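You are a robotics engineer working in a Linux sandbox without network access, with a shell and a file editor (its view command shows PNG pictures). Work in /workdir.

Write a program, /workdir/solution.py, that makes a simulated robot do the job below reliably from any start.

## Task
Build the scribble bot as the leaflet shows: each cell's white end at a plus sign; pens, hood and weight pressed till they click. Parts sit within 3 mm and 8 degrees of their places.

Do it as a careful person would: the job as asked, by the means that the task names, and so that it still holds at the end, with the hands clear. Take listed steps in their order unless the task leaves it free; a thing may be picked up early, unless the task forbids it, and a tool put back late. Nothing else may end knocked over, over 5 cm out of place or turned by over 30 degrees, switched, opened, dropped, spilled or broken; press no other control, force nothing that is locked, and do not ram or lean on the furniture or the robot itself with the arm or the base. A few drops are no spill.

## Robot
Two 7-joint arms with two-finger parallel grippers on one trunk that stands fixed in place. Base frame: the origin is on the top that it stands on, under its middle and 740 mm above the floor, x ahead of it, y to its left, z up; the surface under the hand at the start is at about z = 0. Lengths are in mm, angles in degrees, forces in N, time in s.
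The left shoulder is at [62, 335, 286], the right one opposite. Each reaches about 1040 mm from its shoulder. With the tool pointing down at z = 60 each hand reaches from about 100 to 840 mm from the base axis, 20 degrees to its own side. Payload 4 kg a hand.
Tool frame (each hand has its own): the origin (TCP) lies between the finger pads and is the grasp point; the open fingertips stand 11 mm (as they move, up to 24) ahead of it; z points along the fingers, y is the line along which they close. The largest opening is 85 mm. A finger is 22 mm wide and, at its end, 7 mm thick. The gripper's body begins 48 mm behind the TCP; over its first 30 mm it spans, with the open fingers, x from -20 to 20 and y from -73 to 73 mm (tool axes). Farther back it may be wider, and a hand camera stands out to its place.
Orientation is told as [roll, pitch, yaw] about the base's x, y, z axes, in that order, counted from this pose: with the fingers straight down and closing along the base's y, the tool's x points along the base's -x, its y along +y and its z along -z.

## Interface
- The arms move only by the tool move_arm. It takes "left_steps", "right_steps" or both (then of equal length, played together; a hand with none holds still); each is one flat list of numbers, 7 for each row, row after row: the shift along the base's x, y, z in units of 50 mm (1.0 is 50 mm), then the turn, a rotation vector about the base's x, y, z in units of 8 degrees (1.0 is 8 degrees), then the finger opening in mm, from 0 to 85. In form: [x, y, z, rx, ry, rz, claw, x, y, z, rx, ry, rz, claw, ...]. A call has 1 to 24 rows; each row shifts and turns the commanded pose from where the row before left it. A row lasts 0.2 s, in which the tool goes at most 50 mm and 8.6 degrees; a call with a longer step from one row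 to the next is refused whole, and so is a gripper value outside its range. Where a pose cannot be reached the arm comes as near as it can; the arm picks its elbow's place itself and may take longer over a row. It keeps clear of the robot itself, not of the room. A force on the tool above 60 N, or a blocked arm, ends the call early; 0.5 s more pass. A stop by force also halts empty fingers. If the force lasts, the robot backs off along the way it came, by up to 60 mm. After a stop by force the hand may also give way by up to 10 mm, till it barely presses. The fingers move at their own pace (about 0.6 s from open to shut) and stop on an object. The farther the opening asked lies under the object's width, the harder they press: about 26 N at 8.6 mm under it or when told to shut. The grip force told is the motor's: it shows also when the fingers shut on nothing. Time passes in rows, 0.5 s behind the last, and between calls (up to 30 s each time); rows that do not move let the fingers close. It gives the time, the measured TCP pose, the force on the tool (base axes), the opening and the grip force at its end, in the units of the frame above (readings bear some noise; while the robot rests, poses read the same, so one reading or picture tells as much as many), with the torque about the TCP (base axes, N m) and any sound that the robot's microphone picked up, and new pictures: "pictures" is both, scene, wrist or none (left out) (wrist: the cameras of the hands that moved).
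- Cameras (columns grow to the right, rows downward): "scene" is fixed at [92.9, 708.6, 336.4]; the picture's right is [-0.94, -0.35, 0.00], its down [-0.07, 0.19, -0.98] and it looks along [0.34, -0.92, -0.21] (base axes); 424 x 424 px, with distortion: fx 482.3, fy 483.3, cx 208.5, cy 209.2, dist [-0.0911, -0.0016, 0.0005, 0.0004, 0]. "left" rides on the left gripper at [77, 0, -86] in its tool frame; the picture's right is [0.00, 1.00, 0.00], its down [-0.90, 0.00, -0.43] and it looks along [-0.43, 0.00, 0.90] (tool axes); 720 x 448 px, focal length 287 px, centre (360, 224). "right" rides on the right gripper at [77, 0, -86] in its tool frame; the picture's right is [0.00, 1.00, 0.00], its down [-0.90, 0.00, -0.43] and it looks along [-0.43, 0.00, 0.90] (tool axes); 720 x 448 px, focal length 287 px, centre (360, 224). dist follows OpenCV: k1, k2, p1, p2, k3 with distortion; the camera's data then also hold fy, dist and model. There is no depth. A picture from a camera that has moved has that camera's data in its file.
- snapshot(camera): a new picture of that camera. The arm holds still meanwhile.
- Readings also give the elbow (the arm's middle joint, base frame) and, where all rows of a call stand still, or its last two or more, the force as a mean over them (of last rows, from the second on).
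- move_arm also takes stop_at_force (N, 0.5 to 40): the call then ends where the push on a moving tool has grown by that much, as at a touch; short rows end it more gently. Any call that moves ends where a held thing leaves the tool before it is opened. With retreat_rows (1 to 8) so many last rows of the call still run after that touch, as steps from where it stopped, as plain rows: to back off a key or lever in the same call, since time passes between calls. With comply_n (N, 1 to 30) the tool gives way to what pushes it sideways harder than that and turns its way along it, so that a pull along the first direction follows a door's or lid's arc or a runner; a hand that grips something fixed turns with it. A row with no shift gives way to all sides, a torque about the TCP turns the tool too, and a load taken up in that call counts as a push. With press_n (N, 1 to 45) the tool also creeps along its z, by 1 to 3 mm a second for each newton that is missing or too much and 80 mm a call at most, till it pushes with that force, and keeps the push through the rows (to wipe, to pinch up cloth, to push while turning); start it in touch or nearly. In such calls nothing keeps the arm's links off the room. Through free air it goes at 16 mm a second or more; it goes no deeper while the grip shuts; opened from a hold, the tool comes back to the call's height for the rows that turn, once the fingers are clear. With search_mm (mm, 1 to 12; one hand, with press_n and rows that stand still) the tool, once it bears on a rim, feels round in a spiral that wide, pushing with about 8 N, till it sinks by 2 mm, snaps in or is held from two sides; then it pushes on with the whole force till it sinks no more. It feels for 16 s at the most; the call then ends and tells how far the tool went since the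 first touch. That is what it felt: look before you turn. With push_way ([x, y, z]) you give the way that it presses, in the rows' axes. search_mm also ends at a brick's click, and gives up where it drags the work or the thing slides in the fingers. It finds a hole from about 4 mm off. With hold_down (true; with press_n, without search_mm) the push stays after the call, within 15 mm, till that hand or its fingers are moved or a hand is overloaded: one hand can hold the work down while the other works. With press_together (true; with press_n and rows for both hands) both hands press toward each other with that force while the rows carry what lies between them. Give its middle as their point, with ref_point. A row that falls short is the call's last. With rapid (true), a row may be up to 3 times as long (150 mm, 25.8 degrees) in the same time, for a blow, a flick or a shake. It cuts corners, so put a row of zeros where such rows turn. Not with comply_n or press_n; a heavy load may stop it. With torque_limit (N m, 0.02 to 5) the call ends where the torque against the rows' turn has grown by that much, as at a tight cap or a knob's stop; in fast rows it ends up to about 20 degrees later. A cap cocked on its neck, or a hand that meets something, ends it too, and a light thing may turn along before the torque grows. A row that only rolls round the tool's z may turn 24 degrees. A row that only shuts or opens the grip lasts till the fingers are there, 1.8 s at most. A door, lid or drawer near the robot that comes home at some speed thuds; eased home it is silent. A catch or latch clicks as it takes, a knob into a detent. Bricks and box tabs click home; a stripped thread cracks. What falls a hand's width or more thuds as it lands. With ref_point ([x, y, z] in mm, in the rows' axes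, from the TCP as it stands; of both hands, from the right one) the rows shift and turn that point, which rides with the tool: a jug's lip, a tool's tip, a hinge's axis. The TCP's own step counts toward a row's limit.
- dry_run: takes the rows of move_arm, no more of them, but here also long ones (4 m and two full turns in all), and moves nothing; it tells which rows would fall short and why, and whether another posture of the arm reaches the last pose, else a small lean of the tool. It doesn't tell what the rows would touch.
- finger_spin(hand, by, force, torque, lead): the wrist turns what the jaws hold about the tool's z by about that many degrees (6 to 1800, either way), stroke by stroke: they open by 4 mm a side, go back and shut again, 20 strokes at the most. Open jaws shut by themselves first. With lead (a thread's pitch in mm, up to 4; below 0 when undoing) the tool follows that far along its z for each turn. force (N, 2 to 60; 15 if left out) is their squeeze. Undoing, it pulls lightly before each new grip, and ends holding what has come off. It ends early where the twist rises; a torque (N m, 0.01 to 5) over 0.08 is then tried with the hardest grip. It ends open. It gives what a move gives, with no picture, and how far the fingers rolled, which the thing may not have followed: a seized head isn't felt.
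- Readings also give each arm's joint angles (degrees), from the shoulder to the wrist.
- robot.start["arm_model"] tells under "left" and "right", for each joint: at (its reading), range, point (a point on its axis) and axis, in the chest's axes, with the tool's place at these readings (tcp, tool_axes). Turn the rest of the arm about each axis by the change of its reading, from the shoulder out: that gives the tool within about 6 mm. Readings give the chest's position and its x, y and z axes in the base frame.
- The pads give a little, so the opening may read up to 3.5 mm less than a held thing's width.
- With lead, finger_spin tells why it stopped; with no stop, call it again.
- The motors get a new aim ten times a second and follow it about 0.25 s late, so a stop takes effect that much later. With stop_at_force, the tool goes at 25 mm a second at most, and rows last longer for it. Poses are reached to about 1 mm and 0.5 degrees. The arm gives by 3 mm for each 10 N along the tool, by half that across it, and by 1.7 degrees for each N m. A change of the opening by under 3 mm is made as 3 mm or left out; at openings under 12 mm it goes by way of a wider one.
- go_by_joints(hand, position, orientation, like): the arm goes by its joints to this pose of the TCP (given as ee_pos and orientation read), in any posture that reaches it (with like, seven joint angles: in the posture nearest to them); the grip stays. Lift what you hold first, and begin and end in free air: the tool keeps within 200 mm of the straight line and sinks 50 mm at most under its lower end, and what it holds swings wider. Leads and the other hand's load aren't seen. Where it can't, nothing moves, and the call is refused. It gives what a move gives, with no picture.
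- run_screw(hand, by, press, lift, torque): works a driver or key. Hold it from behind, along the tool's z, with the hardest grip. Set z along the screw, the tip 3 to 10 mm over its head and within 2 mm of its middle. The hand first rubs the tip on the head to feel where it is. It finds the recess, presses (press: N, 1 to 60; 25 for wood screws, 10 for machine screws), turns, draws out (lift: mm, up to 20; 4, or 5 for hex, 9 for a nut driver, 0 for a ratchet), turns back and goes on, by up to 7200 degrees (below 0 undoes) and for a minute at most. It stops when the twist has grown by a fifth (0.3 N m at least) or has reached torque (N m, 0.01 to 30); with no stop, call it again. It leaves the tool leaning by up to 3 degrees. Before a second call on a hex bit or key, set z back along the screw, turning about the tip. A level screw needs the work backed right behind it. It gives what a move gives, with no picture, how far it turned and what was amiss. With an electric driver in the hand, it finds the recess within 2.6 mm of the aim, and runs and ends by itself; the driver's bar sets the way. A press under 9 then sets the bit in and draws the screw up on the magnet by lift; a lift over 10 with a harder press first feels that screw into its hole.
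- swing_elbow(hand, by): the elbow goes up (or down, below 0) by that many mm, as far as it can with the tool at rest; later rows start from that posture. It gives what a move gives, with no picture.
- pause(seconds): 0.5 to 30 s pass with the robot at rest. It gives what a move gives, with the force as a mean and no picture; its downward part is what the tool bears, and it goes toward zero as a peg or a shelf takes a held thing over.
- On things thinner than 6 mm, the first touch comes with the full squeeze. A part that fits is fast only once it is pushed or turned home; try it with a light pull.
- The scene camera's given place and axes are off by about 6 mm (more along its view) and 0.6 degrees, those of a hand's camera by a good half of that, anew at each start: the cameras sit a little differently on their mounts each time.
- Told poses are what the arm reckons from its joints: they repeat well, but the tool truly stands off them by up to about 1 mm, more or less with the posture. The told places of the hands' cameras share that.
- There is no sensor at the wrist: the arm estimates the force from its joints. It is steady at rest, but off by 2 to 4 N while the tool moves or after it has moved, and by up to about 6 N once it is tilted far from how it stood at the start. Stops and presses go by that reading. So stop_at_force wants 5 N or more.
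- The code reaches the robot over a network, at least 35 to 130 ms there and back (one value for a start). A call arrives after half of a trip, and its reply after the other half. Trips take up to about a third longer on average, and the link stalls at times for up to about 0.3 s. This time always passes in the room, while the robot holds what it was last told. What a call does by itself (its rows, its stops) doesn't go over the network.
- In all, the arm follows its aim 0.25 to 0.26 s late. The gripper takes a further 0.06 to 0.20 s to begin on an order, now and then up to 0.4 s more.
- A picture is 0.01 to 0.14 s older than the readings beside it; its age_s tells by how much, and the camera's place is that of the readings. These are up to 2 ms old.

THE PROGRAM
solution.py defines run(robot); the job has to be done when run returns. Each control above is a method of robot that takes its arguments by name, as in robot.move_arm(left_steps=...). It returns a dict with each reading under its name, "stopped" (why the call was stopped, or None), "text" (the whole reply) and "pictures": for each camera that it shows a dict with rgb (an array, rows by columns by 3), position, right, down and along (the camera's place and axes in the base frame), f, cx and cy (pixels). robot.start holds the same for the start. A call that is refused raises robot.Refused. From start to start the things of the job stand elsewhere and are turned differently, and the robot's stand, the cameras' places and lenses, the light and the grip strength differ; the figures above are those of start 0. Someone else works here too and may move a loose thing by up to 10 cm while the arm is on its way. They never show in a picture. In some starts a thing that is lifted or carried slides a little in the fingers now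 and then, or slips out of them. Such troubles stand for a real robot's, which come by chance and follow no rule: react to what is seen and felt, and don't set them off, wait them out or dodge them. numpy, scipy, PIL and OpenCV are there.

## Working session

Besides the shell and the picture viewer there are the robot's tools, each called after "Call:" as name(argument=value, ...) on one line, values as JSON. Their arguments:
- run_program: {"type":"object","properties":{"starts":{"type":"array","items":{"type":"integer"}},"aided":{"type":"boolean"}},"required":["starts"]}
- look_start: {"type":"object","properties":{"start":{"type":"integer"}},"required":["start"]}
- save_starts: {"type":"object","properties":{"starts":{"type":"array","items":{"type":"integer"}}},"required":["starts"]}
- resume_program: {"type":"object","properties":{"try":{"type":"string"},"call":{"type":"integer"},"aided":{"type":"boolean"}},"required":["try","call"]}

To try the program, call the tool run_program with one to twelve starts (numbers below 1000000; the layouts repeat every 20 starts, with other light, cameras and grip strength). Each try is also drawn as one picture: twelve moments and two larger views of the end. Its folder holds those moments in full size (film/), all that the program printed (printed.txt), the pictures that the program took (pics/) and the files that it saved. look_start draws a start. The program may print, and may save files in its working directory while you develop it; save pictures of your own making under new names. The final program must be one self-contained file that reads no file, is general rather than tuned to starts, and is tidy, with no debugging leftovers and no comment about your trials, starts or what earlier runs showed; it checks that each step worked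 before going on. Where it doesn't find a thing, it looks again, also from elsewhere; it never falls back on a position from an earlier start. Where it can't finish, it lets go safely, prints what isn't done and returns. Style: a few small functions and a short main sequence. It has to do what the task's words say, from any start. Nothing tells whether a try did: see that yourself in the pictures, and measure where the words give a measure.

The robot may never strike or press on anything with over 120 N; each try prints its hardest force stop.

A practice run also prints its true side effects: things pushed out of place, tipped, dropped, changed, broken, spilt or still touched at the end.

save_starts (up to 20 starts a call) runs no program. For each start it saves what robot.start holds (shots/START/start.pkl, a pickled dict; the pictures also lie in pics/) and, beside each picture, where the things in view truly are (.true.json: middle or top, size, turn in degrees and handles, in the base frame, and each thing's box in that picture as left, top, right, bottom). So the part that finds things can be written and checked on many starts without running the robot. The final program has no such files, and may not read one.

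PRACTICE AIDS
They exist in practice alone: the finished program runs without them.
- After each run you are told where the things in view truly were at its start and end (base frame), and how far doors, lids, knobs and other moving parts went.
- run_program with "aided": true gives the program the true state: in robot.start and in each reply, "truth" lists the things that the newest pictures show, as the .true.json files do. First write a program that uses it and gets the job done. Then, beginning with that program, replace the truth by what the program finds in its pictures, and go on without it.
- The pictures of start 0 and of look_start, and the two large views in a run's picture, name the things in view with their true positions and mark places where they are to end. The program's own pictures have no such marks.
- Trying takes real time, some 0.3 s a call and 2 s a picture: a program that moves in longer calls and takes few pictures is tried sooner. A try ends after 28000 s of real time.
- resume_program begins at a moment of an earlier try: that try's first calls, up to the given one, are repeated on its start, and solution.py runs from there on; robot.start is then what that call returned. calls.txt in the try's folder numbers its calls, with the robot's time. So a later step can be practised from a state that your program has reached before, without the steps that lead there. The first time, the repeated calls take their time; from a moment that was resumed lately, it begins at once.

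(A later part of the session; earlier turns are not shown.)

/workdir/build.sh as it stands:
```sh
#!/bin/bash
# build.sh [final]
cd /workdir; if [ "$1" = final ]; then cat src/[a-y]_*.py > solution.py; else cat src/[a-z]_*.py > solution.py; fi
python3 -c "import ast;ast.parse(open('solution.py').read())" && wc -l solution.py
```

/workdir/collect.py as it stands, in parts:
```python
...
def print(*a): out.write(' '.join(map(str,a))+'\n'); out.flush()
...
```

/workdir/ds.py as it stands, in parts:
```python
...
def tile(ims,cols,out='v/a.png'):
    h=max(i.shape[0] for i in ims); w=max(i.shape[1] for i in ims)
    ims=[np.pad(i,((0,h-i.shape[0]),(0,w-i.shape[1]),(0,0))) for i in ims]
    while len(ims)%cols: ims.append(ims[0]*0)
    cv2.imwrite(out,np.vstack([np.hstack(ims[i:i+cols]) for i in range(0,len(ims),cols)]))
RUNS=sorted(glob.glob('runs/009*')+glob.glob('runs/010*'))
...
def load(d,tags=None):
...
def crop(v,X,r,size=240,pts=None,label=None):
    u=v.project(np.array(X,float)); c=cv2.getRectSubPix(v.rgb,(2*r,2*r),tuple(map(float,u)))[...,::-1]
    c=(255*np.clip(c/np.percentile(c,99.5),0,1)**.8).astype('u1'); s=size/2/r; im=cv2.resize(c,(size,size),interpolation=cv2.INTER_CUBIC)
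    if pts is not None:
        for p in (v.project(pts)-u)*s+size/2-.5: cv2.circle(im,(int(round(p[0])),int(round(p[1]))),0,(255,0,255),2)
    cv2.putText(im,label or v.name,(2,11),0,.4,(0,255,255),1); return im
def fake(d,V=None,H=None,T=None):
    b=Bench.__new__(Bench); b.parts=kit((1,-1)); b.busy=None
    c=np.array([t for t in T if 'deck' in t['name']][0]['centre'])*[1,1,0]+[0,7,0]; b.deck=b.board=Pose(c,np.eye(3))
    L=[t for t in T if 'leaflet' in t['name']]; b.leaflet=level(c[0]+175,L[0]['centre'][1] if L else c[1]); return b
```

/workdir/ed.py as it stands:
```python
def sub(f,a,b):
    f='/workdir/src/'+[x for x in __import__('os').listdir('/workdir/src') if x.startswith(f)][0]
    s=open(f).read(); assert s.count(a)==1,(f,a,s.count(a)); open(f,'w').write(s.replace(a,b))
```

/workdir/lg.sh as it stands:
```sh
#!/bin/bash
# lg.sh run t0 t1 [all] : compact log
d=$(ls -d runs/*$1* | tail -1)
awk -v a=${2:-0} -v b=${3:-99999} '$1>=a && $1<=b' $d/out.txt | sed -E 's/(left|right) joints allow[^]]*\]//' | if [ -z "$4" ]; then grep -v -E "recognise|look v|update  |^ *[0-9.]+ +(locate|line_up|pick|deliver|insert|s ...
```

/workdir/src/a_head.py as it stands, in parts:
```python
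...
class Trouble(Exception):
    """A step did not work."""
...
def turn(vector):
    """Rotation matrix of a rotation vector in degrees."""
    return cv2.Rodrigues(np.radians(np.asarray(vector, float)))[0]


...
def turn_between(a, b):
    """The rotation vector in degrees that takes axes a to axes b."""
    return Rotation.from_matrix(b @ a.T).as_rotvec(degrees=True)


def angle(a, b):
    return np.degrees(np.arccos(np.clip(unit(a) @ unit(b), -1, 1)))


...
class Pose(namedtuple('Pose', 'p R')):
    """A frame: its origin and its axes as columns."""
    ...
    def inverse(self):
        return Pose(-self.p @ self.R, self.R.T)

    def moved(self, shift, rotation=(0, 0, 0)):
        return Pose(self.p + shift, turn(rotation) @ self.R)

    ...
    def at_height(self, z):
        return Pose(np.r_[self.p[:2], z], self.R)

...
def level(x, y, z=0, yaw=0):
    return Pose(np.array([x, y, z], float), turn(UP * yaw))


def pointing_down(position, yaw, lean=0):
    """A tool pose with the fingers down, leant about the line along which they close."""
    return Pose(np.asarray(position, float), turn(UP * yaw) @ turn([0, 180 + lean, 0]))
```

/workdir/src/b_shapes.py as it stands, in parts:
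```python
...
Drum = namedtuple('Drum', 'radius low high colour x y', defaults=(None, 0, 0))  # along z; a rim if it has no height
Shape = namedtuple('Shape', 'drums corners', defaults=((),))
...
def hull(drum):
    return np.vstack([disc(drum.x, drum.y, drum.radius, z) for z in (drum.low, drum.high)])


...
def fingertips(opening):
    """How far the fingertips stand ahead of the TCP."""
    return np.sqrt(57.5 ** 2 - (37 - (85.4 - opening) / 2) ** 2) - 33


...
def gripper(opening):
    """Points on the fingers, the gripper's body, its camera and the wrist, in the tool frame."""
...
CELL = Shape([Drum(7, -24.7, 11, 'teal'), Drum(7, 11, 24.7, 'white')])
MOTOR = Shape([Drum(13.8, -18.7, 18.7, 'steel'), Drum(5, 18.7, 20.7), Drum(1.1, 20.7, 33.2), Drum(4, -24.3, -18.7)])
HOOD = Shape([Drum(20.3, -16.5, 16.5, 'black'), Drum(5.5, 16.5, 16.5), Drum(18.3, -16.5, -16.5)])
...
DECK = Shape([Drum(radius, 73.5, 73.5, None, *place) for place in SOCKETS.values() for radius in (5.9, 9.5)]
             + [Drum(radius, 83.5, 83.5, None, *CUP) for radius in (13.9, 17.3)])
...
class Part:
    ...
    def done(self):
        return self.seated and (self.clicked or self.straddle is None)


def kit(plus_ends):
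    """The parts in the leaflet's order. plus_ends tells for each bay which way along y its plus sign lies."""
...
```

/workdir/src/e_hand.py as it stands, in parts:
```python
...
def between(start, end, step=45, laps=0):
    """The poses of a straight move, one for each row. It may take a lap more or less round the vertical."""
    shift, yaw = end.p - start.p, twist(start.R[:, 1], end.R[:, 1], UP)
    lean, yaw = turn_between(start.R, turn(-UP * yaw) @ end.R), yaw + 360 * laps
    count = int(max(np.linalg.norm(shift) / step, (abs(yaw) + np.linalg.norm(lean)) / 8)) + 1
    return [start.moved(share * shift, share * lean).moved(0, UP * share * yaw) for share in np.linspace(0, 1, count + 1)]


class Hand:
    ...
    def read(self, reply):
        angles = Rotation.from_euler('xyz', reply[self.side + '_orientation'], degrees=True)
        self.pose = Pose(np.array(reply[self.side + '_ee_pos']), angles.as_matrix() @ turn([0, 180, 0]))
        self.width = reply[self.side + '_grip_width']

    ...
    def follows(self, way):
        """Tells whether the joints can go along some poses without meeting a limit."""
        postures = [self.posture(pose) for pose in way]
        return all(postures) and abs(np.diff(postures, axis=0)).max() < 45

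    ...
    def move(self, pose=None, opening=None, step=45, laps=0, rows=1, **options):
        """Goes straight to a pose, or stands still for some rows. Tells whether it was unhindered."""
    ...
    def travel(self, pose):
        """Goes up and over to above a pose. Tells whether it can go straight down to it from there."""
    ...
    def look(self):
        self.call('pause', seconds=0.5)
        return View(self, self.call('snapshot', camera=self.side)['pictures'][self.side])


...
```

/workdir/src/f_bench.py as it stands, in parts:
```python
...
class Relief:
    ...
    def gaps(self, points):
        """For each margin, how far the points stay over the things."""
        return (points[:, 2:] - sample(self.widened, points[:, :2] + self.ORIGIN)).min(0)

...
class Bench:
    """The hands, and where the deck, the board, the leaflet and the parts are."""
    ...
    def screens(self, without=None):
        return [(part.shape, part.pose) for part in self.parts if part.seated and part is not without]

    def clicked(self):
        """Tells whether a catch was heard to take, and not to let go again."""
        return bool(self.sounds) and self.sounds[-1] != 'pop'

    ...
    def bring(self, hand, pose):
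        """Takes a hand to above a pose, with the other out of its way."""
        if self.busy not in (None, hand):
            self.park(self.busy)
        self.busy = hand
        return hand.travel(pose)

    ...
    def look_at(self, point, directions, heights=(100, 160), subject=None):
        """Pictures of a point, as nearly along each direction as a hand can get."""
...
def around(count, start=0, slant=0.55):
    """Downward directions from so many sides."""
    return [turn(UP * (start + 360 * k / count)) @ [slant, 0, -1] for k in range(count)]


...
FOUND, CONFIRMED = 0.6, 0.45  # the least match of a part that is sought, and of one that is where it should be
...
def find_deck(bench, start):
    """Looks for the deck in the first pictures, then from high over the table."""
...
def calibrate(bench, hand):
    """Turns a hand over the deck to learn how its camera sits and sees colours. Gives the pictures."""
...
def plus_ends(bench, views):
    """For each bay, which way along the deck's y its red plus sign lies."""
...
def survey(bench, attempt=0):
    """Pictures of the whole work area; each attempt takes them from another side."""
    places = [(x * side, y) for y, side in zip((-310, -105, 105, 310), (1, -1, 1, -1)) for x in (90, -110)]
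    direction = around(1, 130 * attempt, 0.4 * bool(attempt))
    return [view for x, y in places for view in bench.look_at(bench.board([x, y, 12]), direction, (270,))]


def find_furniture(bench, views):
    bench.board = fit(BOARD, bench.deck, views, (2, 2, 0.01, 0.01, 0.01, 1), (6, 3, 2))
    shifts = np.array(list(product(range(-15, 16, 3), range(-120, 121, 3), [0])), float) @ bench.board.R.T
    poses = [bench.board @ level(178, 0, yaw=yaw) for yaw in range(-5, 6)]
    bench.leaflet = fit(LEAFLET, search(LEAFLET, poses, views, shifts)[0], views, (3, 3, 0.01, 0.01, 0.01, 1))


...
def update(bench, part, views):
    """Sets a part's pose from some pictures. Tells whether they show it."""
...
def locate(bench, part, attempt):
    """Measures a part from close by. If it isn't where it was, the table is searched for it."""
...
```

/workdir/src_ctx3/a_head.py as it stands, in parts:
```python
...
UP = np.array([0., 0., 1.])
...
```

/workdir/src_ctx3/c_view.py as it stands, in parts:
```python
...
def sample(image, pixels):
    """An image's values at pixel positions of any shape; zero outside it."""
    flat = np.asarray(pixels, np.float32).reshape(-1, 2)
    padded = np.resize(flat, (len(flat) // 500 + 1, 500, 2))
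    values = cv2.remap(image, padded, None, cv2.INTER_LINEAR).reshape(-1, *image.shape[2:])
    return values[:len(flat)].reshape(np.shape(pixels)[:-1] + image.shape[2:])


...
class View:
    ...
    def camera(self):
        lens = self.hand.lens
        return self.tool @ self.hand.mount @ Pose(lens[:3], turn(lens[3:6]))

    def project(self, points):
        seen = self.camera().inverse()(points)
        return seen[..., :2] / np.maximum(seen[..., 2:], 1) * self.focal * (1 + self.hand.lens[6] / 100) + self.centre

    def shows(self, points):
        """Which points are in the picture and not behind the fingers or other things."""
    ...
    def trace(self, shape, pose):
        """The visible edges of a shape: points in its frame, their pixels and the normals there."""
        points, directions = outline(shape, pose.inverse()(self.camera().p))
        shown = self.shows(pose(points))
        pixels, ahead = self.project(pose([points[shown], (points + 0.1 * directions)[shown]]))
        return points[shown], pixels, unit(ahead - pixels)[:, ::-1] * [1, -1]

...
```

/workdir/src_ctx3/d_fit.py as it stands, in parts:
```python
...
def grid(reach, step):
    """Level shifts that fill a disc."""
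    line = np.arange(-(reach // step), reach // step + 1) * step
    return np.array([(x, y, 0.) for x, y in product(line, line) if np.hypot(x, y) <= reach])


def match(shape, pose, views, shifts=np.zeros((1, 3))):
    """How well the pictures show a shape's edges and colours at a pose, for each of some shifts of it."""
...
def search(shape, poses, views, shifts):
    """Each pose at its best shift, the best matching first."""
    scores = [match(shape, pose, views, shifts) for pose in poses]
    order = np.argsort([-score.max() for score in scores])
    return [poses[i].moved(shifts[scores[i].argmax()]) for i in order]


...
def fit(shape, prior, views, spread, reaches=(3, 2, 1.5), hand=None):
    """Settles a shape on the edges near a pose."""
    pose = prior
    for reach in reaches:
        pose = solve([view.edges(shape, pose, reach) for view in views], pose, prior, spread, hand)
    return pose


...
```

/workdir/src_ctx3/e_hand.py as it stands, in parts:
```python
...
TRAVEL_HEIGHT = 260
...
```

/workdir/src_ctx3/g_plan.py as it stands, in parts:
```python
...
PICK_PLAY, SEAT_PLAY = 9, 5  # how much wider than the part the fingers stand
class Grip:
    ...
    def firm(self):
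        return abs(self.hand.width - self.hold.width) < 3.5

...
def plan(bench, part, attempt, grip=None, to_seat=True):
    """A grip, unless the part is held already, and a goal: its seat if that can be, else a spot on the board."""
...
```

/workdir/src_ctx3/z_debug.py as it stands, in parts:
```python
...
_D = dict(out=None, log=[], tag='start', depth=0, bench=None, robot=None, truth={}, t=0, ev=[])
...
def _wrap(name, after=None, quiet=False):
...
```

```bash
cd /workdir && cat > src/h_steps.py <<'EOF'
# ---------------------------------------------------------------- the steps

def pick(bench, grip):
    """Takes a part, after a last look at it. Tells whether the fingers have it."""
    hand, part = grip.hand, grip.part
    tool = part.pose @ grip.held.inverse()
    hand.move(opening=grip.hold.width + PICK_PLAY)
    if not (bench.bring(hand, tool) and hand.move(tool.moved(UP * 50))):
        return False
    views = [hand.look()]
    pose = fit(part.shape, search(part.shape, [part.pose], views, grid(5, 1))[0], views, (2, 2, 0.01, 0.01, 0.01, 3))
    tool = pose @ grip.held.inverse()
    if not (match(part.shape, pose, views)[0] > CONFIRMED and hand.move(tool.moved(UP * 35)) and hand.feel(tool, 8)):
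        return False
    hand.move(opening=0)
    grip.held = hand.pose.inverse() @ pose
    return grip.firm()


def carry(bench, grip, tool):
    """Takes a held part to above a tool pose, slowly and low, so that a slip does little harm."""
    hand, relief = grip.hand, bench.relief(grip.part)
    body = np.vstack([gripper(grip.hold.width), *(grip.held(hull(drum)) for drum in grip.part.shape.drums)])
    for laps in (0, 1, -1):
        way = between(hand.aim.at_height(0), tool.at_height(0), 20, laps)
        height = 25 - min(relief.gaps(pose(body))[-1] for pose in way)
        if height < TRAVEL_HEIGHT and hand.follows([pose.at_height(height) for pose in way]):
            return hand.move(hand.aim.at_height(height), step=25) and hand.move(tool.at_height(height), step=20, laps=laps)
    return hand.travel(tool)


def measure_held(grip, view):
    """Measures how a part sits in the fingers, where it may have slid or swung."""
    view, shape, point = copy(view), grip.part.shape, np.array(grip.hold.point)
    view.tool = level(0, 0)
    held = grip.held.moved([0, -grip.held(point)[1], 0])
    pivot = Pose(held(point), np.eye(3))
    swung = [pivot.moved(0, (0, by, 0)) @ pivot.inverse() @ held for by in range(-40, 41, 4)]
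    slid = search(shape, swung, [view], grid(14, 1)[:, [0, 2, 1]])[0]
    fits = fit(shape, held, [view], (2, 0.3, 0.5, 0.5, 3, 3)), fit(shape, slid, [view], (2, 0.3, 2, 0.5, 3, 3))
    grip.held = fits[int(match(shape, fits[1], [view])[0] > match(shape, fits[0], [view])[0] + 0.1)]


def measure_deck(bench, views):
    """Measures the deck again: it has some play on its stand."""
    for view in views:
        view.screens += bench.screens()
    bench.deck = fit(DECK, bench.deck, views, (1.5, 1.5, 0.01, 0.01, 0.01, 1), (4, 2, 1.5))
    for part in bench.parts:
        if part.seated:
            part.pose = bench.deck @ part.seat


def line_up(bench, grip, goal, clearance):
    """Brings a held part over its goal and measures both. Gives the tool pose that puts it there, or None."""
    hand, relative = grip.hand, bench.deck.inverse() @ goal.pose
    for height in (clearance + 35, clearance + 12):
        if not (hand.move(grip.tool(bench.deck @ relative).moved(UP * height), step=25) and grip.firm()):
            return None
        view = hand.look()
        measure_held(grip, view)
        if goal.is_seat:
            view.screens.append((grip.part.shape, grip.pose()))
            measure_deck(bench, [view])
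    return grip.tool(bench.deck @ relative)


def insert(bench, grip, goal):
    """Lowers a held part into its seat, feeling for it if it meets the rim. Tells whether it went in."""
    hand, entry = grip.hand, grip.part.entry
    bench.sounds.clear()
    tool = line_up(bench, grip, goal, entry)
    if not (tool and hand.move(tool.moved(UP * (entry + 4))) and grip.firm()):
        return False
    hand.feel(tool.moved(-4 * UP))
    hand.press(8)
    if 4 < hand.pose.p[2] - tool.p[2] < entry + 3 and grip.firm():
        hand.press(10, search_mm=4)
    return hand.pose.p[2] - tool.p[2] < 4 and grip.firm()


def set_down(bench, grip, goal):
    """Lowers a held part onto the board. Tells whether it got there."""
    tool = line_up(bench, grip, goal, 0)
    if tool:
        grip.hand.feel(tool.moved(-UP))
    return bool(tool)


def let_go(grip, play):
    grip.hand.move(opening=grip.hold.width + play)
    grip.hand.rise()


def deliver(bench, grip, goal):
    """Puts a held part into its seat, or else down on the board. Tells whether it went into its seat."""
    hand, part = grip.hand, grip.part
    for attempt in range(1, 6):
        if goal and carry(bench, grip, grip.tool(goal.pose)) and (insert if goal.is_seat else set_down)(bench, grip, goal):
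            part.pose = grip.pose()
            let_go(grip, SEAT_PLAY if goal.is_seat else PICK_PLAY)
            return goal.is_seat
        if not grip.firm():
            break
        _, goal = plan(bench, part, attempt, grip, to_seat=attempt < 3)
    else:
        hand.feel(hand.aim.at_height(0))
    part.pose = grip.pose().at_height(30)
    let_go(grip, PICK_PLAY)
    return False


def shown_in_seat(bench, part, views):
    seat = bench.deck @ part.seat
    for view in views:
        view.screens = bench.screens(part)
    pose = fit(part.shape, seat, views, (2, 2, 2, 4, 4, 6), (4, 2, 1.5))
    error = angle(pose.axis, seat.axis) if part.round else np.linalg.norm(turn_between(pose.R, seat.R))
    return match(part.shape, pose, views)[0] > CONFIRMED and np.linalg.norm(pose.p - seat.p) < 3 and error < 7


def in_seat(bench, part):
    """Tells whether a part is to be seen in its seat, from one pair of sides or another."""
    return any(shown_in_seat(bench, part, bench.look_at(bench.deck(part.seat.p), around(2, start), (190,)))
               for start in (30, 120))


def click_home(bench, hand, part):
    """Presses on a part in its seat with the fingertips. Tells whether it clicked."""
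    drum = part.shape.drums[0]
    place = (bench.deck @ part.seat)([drum.x, drum.y, drum.high + fingertips(part.straddle)])
    tools = list(filter(hand.reaches, (pointing_down(place, yaw) for yaw in range(0, 360, 30))))
    for tool in sorted(tools, key=lambda tool: angle(tool.R[:, 0], hand.pose.R[:, 0]))[:3]:
        if not bench.clicked() and bench.bring(hand, tool) and hand.move(tool.moved(UP * 40), part.straddle):
            hand.feel(tool.moved(-3 * UP))
            for force in (22, 28, 35):
                if not bench.clicked():
                    hand.press(force)
            hand.rise()
    return bench.clicked()


def install(bench, part):
    """Fetches a part and seats it; one that lies badly is first turned on the board."""
    for attempt in range(12):
        locate(bench, part, attempt)
        grip, goal = plan(bench, part, attempt)
        if grip and not pick(bench, grip):
            let_go(grip, PICK_PLAY)
        elif grip and deliver(bench, grip, goal) and (in_seat(bench, part) or bench.clicked()):
            part.seated = True
            part.clicked = part.straddle is not None and click_home(bench, grip.hand, part)
            return
    raise Trouble(f'the {part.name} could not be seated')


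def inspect(bench):
    """Looks the finished bot over, and puts back a cell that has come out."""
    views = bench.look_at(bench.deck.p + UP * 80, around(3), (200,))
    measure_deck(bench, views)
    for part in bench.parts:
        if part.shape is not MOTOR:
            part.seated = shown_in_seat(bench, part, views) or in_seat(bench, part)
            if not part.seated and part.shape is CELL:
                install(bench, part)


def prepare(bench, start):
    """Finds the deck, calibrates the cameras on it and takes stock of the table."""
    find_deck(bench, start)
    views = [view for hand in bench.hands for view in calibrate(bench, hand)]
    bench.board = bench.deck
    bench.parts = kit(plus_ends(bench, views))
    views = survey(bench)
    find_furniture(bench, views)
    for part in bench.parts:
        update(bench, part, views)


def run(robot):
    bench = Bench(robot)
    try:
        prepare(bench, robot.start)
        for part in bench.parts:
            install(bench, part)
        inspect(bench)
    except (Trouble, robot.Refused) as trouble:
        print(f'Stopped: {trouble}.')
    for hand in bench.hands:
        hand.rise(380)
    undone = [part.name for part in bench.parts if not part.done()]
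    print('Not done: ' + ', '.join(undone) if undone else 'The scribble bot is built.')
EOF
cat > /tmp/e2.py <<'EOF'
import sys; sys.path.insert(0,'/workdir')
from ed import sub
sub('e','''    def rise(self''','''    def feel(self, pose, force=6):
        """Creeps to a pose and stops at a touch. Tells whether it got there."""
        return self.move(pose, step=5, stop_at_force=force)

    def press(self, force, **options):
        self.move(rows=4, press_n=force, push_way=[0, 0, -1], **options)

    def rise(self''')
# expected pose as a hypothesis of its own
sub('d','''    fits = [fit(shape, pose, views, (3, 3, 3, 10, 10, 10)) for pose''','''    poses += [part.pose] if part.pose and np.linalg.norm((part.pose.p - place)[:2]) < 30 else []
    fits = [fit(shape, pose, views, (3, 3, 3, 10, 10, 10)) for pose''')
sub('f',"for z in (10, 30, 52, 75, 95)])","for z in (10, 30, 52, 75, 95, 118)])")
sub('z',"'install', 'line_up'): _wrap(_n)","'install', 'line_up', 'carry', 'click_home', 'inspect', 'in_seat'): _wrap(_n)")
sub('z',"_wrap('in_seat', _seat)","_wrap('shown_in_seat', _seat, True)")
sub('z',"re.search('heard: (?!snap)|limit|blocked|left the|reach', extra): _D['ev'].append(f\"{_D['t']:.0f}:{extra[:60]}\")","(m := re.search('heard: (?!snap)\\\\w+|limit|blocked|left the|reach|above 60', extra)): _D['ev'].append(f\"{_D['t']:.0f}:{m[0]}\")")
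EOF
python3 /tmp/e2.py; ./build.sh; sed -i 's/(locate|line_up|pick|deliver|insert|set_down|in_seat|survey|install) \[^-\]/(locate|line_up|pick|deliver|insert|set_down|in_seat|survey|install|carry|click_home) [^-]/' lg.sh; grep -n "update\|recognise" runs/013_start1/out.txt | awk '$2>560 && $2<960' | grep -v "update  " | cut -c1-170 | head -50
```

```text
1171 solution.py
368: 583.7    recognise -> [0.59 <[ 492.6 -164.1   23.6] ax[43  2 90] hx86>]  (0.3s)
369: 583.7    recognise -> [0.32 <[ 469.5 -157.4   35.5] ax[-30  29  91] hx-135>]  (0.3s)
370: 583.7    recognise -> [0.44 <[ 489.2 -173.5   35.2] ax[-2 40 92] hx-179>]  (0.3s)
371: 583.7    recognise -> [0.50 <[ 497.3 -147.5   32.3] ax[100   1   0] hx90>]  (0.3s)
372: 583.7   update -> False hood <[ 399.5 -153.5   30. ] ax[  0   1 100] hx-0> TRUTH[489.0, -164.0, 26.0] yaw-14.0 tilt151 err[-89.5  10.5   4. ] (1.5s)
403: 632.6    recognise -> [0.81 <[ 488.4 -163.7   24.3] ax[48  1 87] hx92>]  (0.4s)
404: 632.6    recognise -> [0.72 <[ 488.4 -165.    24.2] ax[47 -9 88] hx84>]  (0.4s)
405: 632.6    recognise -> [0.30 <[ 478.7 -127.1   32.3] ax[ -3 100   0] hx-178>]  (0.4s)
406: 632.6    recognise -> [0.32 <[465.9 -66.1  20.3] ax[-98 -17   0] hx-80>]  (0.4s)
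407: 632.6   update -> True hood <[ 488.4 -163.7   24.3] ax[48  1 87] hx92> TRUTH[489.0, -164.0, 26.0] yaw-14.0 tilt151 err[-0.6  0.3 -1.7] (1.8s)
422: 666.7    recognise -> [0.65 <[ 491.2 -165.1   16.5] ax[  0   0 100] hx-15>]  (0.4s)
423: 666.7    recognise -> [0.44 <[ 491.4 -151.9   20.3] ax[-97 -26   0] hx-75>]  (0.4s)
424: 666.7    recognise -> [0.54 <[ 499.1 -168.8   20.3] ax[-96  28   0] hx-106>]  (0.4s)
425: 666.7    recognise -> [0.50 <[ 497.4 -155.7   32.3] ax[-100    4    0] hx-92>]  (0.4s)
426: 666.7   update -> True hood <[ 491.2 -165.1   16.5] ax[  0   0 100] hx-15> TRUTH[489.0, -164.0, 26.0] yaw-14.0 tilt151 err[ 2.2 -1.1 -9.5] (1.6s)
489: 753.1    recognise -> [0.72 <[ 408.1 -248.    28.5] ax[   0    0 -100] hx-18>]  (0.3s)
490: 753.1    recognise -> [0.28 <[ 396.2 -239.5   35.6] ax[-32  28  91] hx-129>]  (0.3s)
491: 753.1    recognise -> [0.46 <[ 409.2 -239.6   35.7] ax[  2 -43  90] hx-1>]  (0.3s)
492: 753.1    recognise -> [0.42 <[ 421.  -257.5   35.6] ax[43 -2 90] hx87>]  (0.3s)
493: 753.1   update -> True hood <[ 408.1 -248.    28.5] ax[   0    0 -100] hx-18> TRUTH[408.0, -248.0, 29.0] yaw-149.0 tilt180 err[ 0.1  0.  -0.5] (1.3s)
537: 820.0    recognise -> [0.88 <[ 283.2 -230.9   32.3] ax[ 48 -88   0] hx29>]  (0.3s)
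538: 820.0    recognise -> [0.44 <[ 289.2 -240.9   28.5] ax[   0    0 -100] hx-11>]  (0.3s)
539: 820.0    recognise -> [0.47 <[ 293.2 -226.1   32.3] ax[ 51 -86   0] hx31>]  (0.3s)
540: 820.0    recognise -> [0.44 <[ 269.2 -237.9   32.3] ax[ 31 -95   0] hx18>]  (0.3s)
541: 820.0   update -> True hood <[ 283.2 -230.9   32.3] ax[ 48 -88   0] hx29> TRUTH[283.0, -232.0, 33.0] yaw-151.0 tilt90 err[ 0.2  1.1 -0.7] (1.4s)
585: 886.4    recognise -> [0.90 <[ 407.2 -245.2   28.5] ax[  0   0 100] hx-15>]  (0.3s)
586: 886.4    recognise -> [0.27 <[ 391.7 -259.5   35.8] ax[44 -3 90] hx89>]  (0.3s)
587: 886.4    recognise -> [0.43 <[ 397.2 -238.    35.8] ax[-32  30  90] hx-135>]  (0.3s)
588: 886.4    recognise -> [0.35 <[ 417.5 -237.3   35.3] ax[40 -2 92] hx90>]  (0.3s)
589: 886.4   update -> True hood <[ 407.2 -245.2   28.5] ax[  0   0 100] hx-15> TRUTH[407.0, -245.0, 29.0] yaw-164.0 tilt0 err[ 0.2 -0.2 -0.5] (1.4s)
```

```bash
cd /workdir && cat > t18.py <<'EOF'
from ds import *
d='runs/013_start1'; L=pickle.load(open(d+'/log.pkl','rb')); V,H,T=load(d); b=fake(0,V,H,T); b.leaflet=None
for v,l in zip(V,L): v.t=l['t']
hood=b.parts[3]; ims=[]
for t0,t1 in ((505,535),(560,584),(590,633),(640,667),(730,754),(790,821),(860,887)):
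    W=[v for v in V if t0<v.t<t1 and v.tag in('locate','survey')]
    if not W: continue
    tr=[t for v in W for t in v.truth if 'hood' in t['name']][-1]; hood.pose=None
    ok=update(b,hood,W); 
    if not ok: print(t0,'miss'); continue
    p=hood.pose; W=sorted(W,key=lambda v:np.linalg.norm(v.camera().p-p.p))[:3]
    fl=Pose(p.p,p.R@turn([180,0,0])); fl=fit(HOOD,fl,W,(3,3,3,10,10,10))
    print(t0,len(W),tr['centre'],tr['tilt'],p.p,'tilt %.0f'%angle(p.axis,UP),'m %.2f flipped %.2f'%(match(HOOD,p,W)[0],match(HOOD,fl,W)[0]))
    for v in W: ims.append(crop(v,p.p,70,200,p(v.trace(HOOD,p)[0])[::2]))
tile(ims,6)
EOF
python3 t18.py
```

```text
Traceback (most recent call last):
  File "/workdir/t18.py", line 9, in <module>
    ok=update(b,hood,W);
  File "/workdir/src/f_bench.py", line 196, in update
    found = list(spot(bench, part, views))
  File "/workdir/src/f_bench.py", line 180, in spot
    patch, relief = part.shape.drums[0], bench.relief(part)
                                         ~~~~~~~~~~~~^^^^^^
  File "/workdir/src/f_bench.py", line 48, in relief
    return Relief(ROBOT_BLOCKS + loose + [pose(block) for pose, blocks in fixed for block in blocks])
                                          ~~~~^^^^^^^
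TypeError: 'NoneType' object is not callable
```

View /workdir/v/a.png

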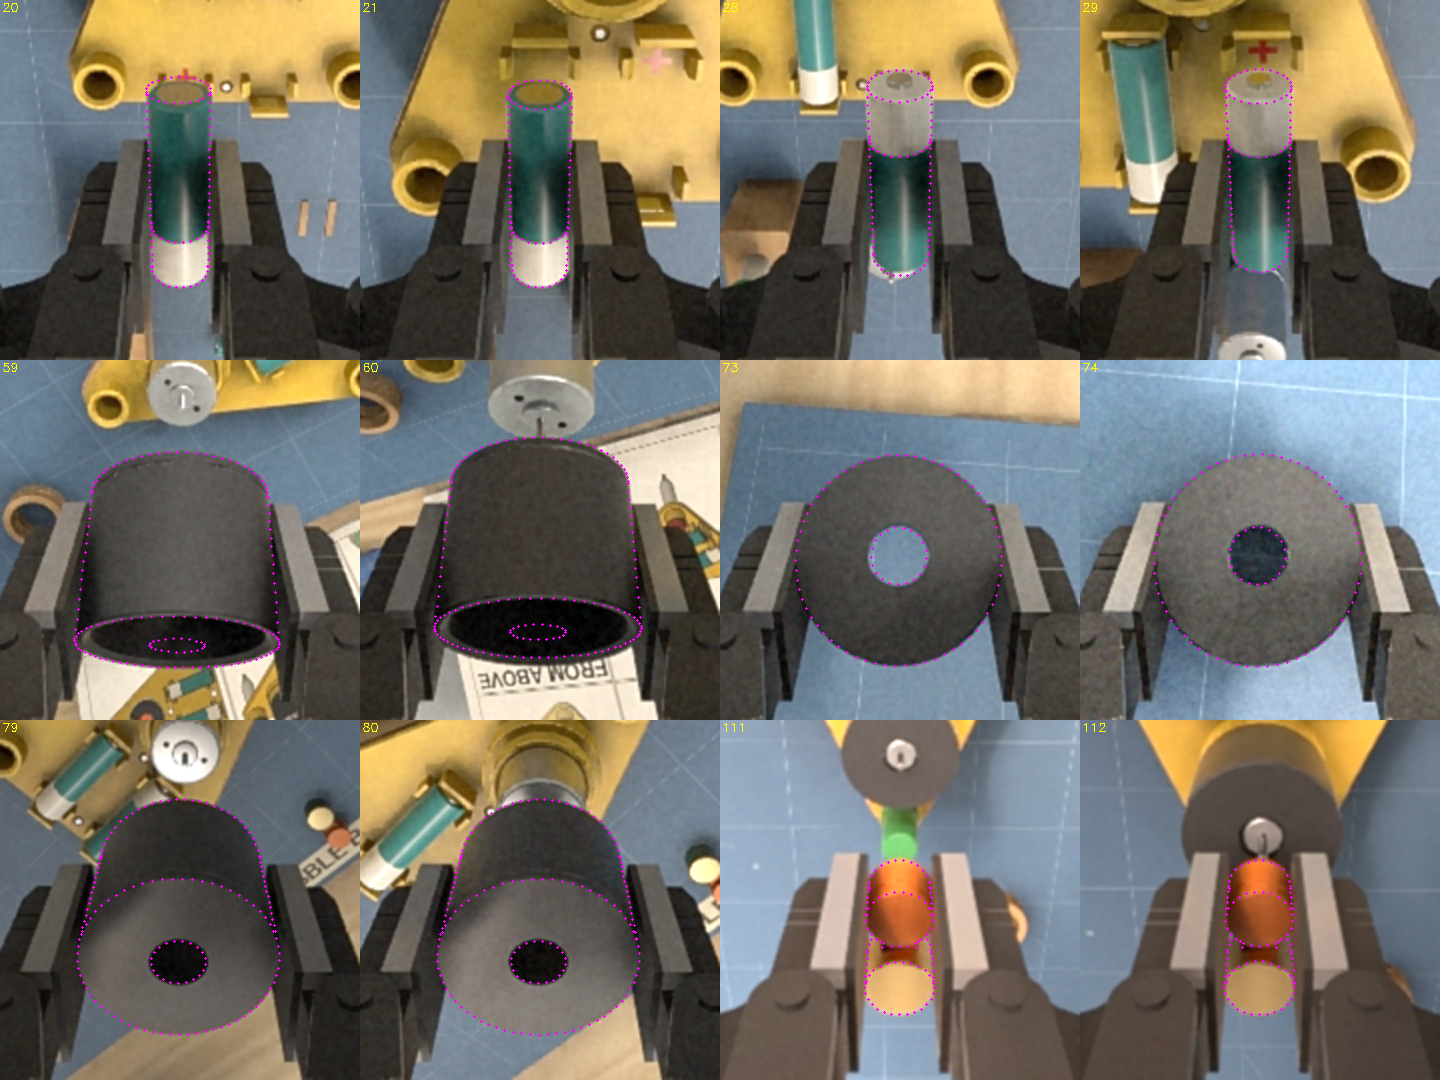

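```bash
cd /workdir && sed -i 's/; b.leaflet=None//' t18.py && sed -i 's/^hood=b.parts/find_furniture(b,[v for v in V if v.tag=="survey"][:8])\nhood=b.parts/' t18.py && python3 t18.py
```

```text
505 1 [415.0, -298.0, 29.0] 0 [ 414.58 -297.84   28.5 ] tilt 0 m 0.90 flipped 0.72
560 3 [489.0, -164.0, 26.0] 151 [ 491.96 -164.15   24.02] tilt 152 m 0.67 flipped 0.71
590 3 [489.0, -164.0, 26.0] 151 [ 488.4  -163.45   24.32] tilt 151 m 0.92 flipped 0.89
640 3 [489.0, -164.0, 26.0] 151 [ 490.8  -163.33   23.56] tilt 155 m 0.64 flipped 0.55
730 3 [408.0, -248.0, 29.0] 180 [ 408.15 -247.97   28.5 ] tilt 180 m 0.75 flipped 0.63
790 3 [283.0, -232.0, 33.0] 90 [ 283.23 -230.94   32.3 ] tilt 90 m 0.86 flipped 0.82
860 3 [407.0, -245.0, 29.0] 0 [ 407.25 -245.21   28.5 ] tilt 0 m 0.89 flipped 0.69
```

```bash
cd /workdir && cat > t19.py <<'EOF'
from ds import *
sets=[]
d='runs/013_start1'; L=pickle.load(open(d+'/log.pkl','rb')); V,H,T=load(d); b=fake(0,V,H,T)
for v,l in zip(V,L): v.t=l['t']
find_furniture(b,[v for v in V if v.tag=="survey"][:8])
for t0,t1 in ((505,535),(560,584),(590,633),(640,667),(730,754),(790,821),(860,887)):
    W=[v for v in V if t0<v.t<t1 and v.tag in('locate','survey')]
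    sets.append((t0,b,W,[t for v in W for t in v.truth if 'hood' in t['name']][-1]))
for d in RUNS:
    V,H,T=load(d); b=fake(0,V,H,T)
    for h in H.values():
        W=[v for v in V if v.hand is h and v.tag[:3]=='cal']; pts=b.deck(grid(145,5)+UP*12); tn=np.vstack([sample(v.tones,v.project(pts[v.shows(pts)])) for v in W]); h.board_tone=np.median(tn[tn[:,0]<tn[:,1]],0)
    find_furniture(b,[v for v in V if v.tag=='survey'][:8]); W=[v for v in V if v.tag=='hood'][:3]
    if W: sets.append((d[-2:],b,W,[t for v in W for t in v.truth if 'hood' in t['name']][-1]))
for name,b,W,tr in sets:
    o=[]
    for k in (1,3):
        S=Shape([HOOD.drums[0],HOOD.drums[2]]+[HOOD.drums[1]]*k); hood=b.parts[3]; hood.shape=S; hood.pose=None
        if not update(b,hood,W): o.append('miss'); continue
        p=hood.pose; U=sorted(W,key=lambda v:np.linalg.norm(v.camera().p-p.p))[:3]
        fl=fit(S,Pose(p.p,p.R@turn([180,0,0])),U,(3,3,3,10,10,10))
        o.append('t%3.0f e%.1f %.2f/%.2f'%(angle(p.axis,UP),np.linalg.norm(p.p-tr['centre']),match(S,p,U)[0],match(S,fl,U)[0]))
    print(name,tr['tilt'],' | '.join(o))
EOF
python3 t19.py
```

```text
505 0 t  0 e0.7 0.90/0.72 | t  0 e0.6 0.96/0.72
560 151 t152 e3.6 0.67/0.71 | t152 e3.6 0.67/0.62
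590 151 t151 e1.9 0.92/0.89 | t151 e1.9 0.92/0.79
640 151 t155 e3.1 0.64/0.55 | t155 e3.1 0.64/0.46
730 180 t180 e0.5 0.75/0.63 | t180 e0.5 0.75/0.54
790 90 t 90 e1.3 0.86/0.82 | t 90 e1.3 0.86/0.77
860 0 t  0 e0.6 0.89/0.69 | t  0 e0.6 0.95/0.69
25 0 t  0 e0.8 0.95/0.81 | t  0 e0.9 0.98/0.81
23 0 t  0 e0.7 0.75/0.78 | t  0 e0.7 0.77/0.78
29 90 t 90 e0.6 0.98/0.93 | t 90 e0.6 0.99/0.89
30 0 t  0 e0.7 0.88/0.70 | t  0 e0.7 0.92/0.70
31 0 t  0 e0.6 0.91/0.76 | t  0 e0.6 0.96/0.76
33 0 t  0 e0.7 0.97/0.80 | t  0 e0.7 1.01/0.80
34 0 t  0 e0.5 0.91/0.72 | t  0 e0.5 0.96/0.72
36 23 t 22 e0.7 0.93/0.83 | t 22 e0.7 0.94/0.83
37 0 t  0 e0.5 0.91/0.69 | t  0 e0.5 0.95/0.69
```

```bash
cd /workdir && cat >> t19.py <<'EOF'
ims=[]
for name,b,W,tr in sets:
    if name in ('23','29',730,790,640,'25'):
        for v in sorted(W,key=lambda v:np.linalg.norm(v.camera().p-tr['centre']))[:3]: ims.append(crop(v,tr['centre'],50,200,label=str(name)))
tile(ims,6)
EOF
python3 t19.py >/dev/null
```

```text
(no output)
```

View /workdir/v/a.png

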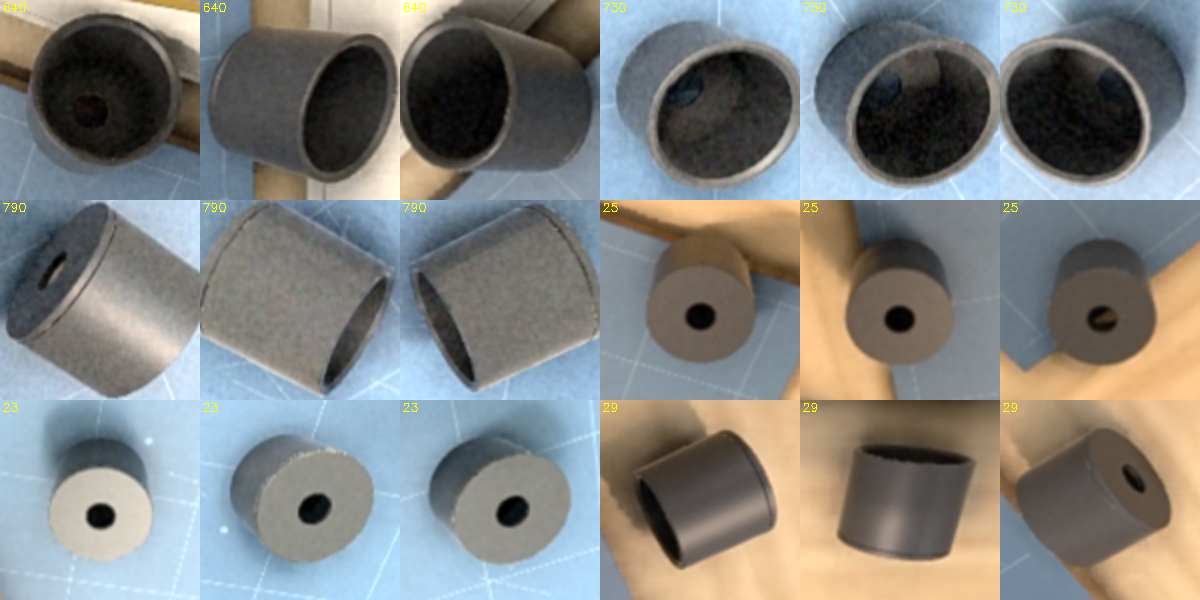

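```bash
cd /workdir && python3 - <<'EOF'
s=open('t19.py').read(); s=s[:s.index('for name,b,W,tr in sets:')]
s+='''
def ev(p,U):
    o=[]
    for v in U:
        pts,px,n=v.trace(HOOD,p); g=(sample(v.grain,px)*np.c_[n[:,0]**2-n[:,1]**2,2*n.prod(1)]).sum(1); r=np.hypot(*pts[:,:2].T)
        o.append((g,r))
    g,r=map(np.concatenate,zip(*o)); m=lambda k:'%.2f(%3d)'%(g[k].mean() if k.any() else 0,k.sum())
    return m(r>19)+' '+m(r<6)+' '+m((r>6)&(r<19))
for name,b,W,tr in sets:
    hood=b.parts[3]; hood.pose=None; update(b,hood,W)
    p=hood.pose; U=sorted(W,key=lambda v:np.linalg.norm(v.camera().p-p.p))[:3]
    f0=Pose(p.p,p.R@turn([180,0,0])); fl=fit(HOOD,f0,U,(3,3,3,10,10,10))
    print(name,ev(p,U),'|',ev(f0,U),'|',ev(fl,U),'%.1f'%np.linalg.norm(fl.p-p.p))
'''
open('t20.py','w').write(s)
EOF
python3 t20.py
```

```text
505 0.66(130) 0.81( 21) 0.00(  0) | 0.66(130) 0.00(  0) 0.03( 61) | 0.68(129) 0.00(  0) 0.03( 61) 0.6
560 0.43(322) 0.00(  0) 0.46(127) | 0.43(322) -0.02( 63) 0.00(  0) | 0.55(330) 0.01( 63) 0.00(  0) 2.2
590 0.59(400) 0.00(  0) 0.68(183) | 0.59(400) 0.08( 63) 0.00(  0) | 0.69(400) -0.01( 63) 0.00(  0) 2.1
640 0.41(386) 0.00(  0) 0.60(183) | 0.41(386) 0.04( 63) 0.00(  0) | 0.44(387) 0.02( 63) 0.00(  0) 1.3
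730 0.65(389) 0.00(  0) 0.71(183) | 0.65(389) 0.05( 63) 0.00(  0) | 0.67(388) 0.06( 63) 0.00(  0) 0.9
790 0.58(396) 0.61( 21) 0.58(122) | 0.58(396) 0.19( 42) 0.21( 61) | 0.60(396) 0.16( 42) 0.31( 61) 0.9
860 0.61(390) 0.86( 63) 0.00(  0) | 0.61(390) 0.00(  0) 0.03(183) | 0.61(389) 0.00(  0) 0.03(183) 0.3
25 0.72(391) 0.87( 63) 0.00(  0) | 0.72(391) 0.00(  0) 0.29(183) | 0.72(390) 0.00(  0) 0.28(183) 0.1
23 0.51(391) 0.59( 63) 0.00(  0) | 0.51(391) 0.00(  0) 0.35(183) | 0.67(391) 0.00(  0) 0.21(183) 3.0
29 0.72(399) 0.77( 21) 0.71(122) | 0.72(399) 0.35( 42) 0.54( 61) | 0.72(399) 0.34( 42) 0.57( 61) 0.6
30 0.63(390) 0.86( 63) 0.00(  0) | 0.63(390) 0.00(  0) 0.12(183) | 0.63(391) 0.00(  0) 0.13(183) 0.6
31 0.67(390) 0.89( 63) 0.00(  0) | 0.67(390) 0.00(  0) 0.24(183) | 0.68(391) 0.00(  0) 0.26(183) 0.5
33 0.74(390) 0.91( 63) 0.00(  0) | 0.74(390) 0.00(  0) 0.24(183) | 0.75(391) 0.00(  0) 0.21(183) 0.4
34 0.67(390) 0.91( 63) 0.00(  0) | 0.67(390) 0.00(  0) 0.17(183) | 0.68(390) 0.00(  0) 0.19(183) 0.6
36 0.69(393) 0.71( 63) 0.00(  0) | 0.69(393) 0.00(  0) 0.33(183) | 0.69(392) 0.00(  0) 0.36(183) 0.6
37 0.68(392) 0.89( 63) 0.00(  0) | 0.68(392) 0.00(  0) 0.17(183) | 0.69(393) 0.00(  0) 0.16(183) 0.9
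```

```bash
cd /workdir && python3 - <<'EOF'
from ed import sub
sub('b',"HOOD = Shape([Drum(20.3, -16.5, 16.5, 'black'), Drum(5.5, 16.5, 16.5), Drum(18.3, -16.5, -16.5)])","HOOD = Shape([Drum(20.3, -16.5, 16.5, 'black'), Drum(18.3, -16.5, -16.5),\n              *[Drum(5.5, 16.5, 16.5)] * 3])  # the hole counts thrice, as it tells the ends apart")
EOF
./build.sh; timeout 300 python3 t12.py 1 7 2>&1 | tail -5 | cut -c1-250
```

```text
1172 solution.py
1 c[r14:0>0] c[r14:0>0] m[l28:0>0] h[r41:0>0] g[l14:0>0] b[l14:0>0] r[l14:0>0] w[l14:0>0] 1.7s
7 c[r14:0>0] c[r14:15>15B-0,r14:0>0] m[r28:0>0] h[l41:0>0B-0,r41:45>45B0,r41:0>0] g[l14:0>0] b[l14:0>0] r[l14:0>0] w[l14:0>0] 7.8s
```

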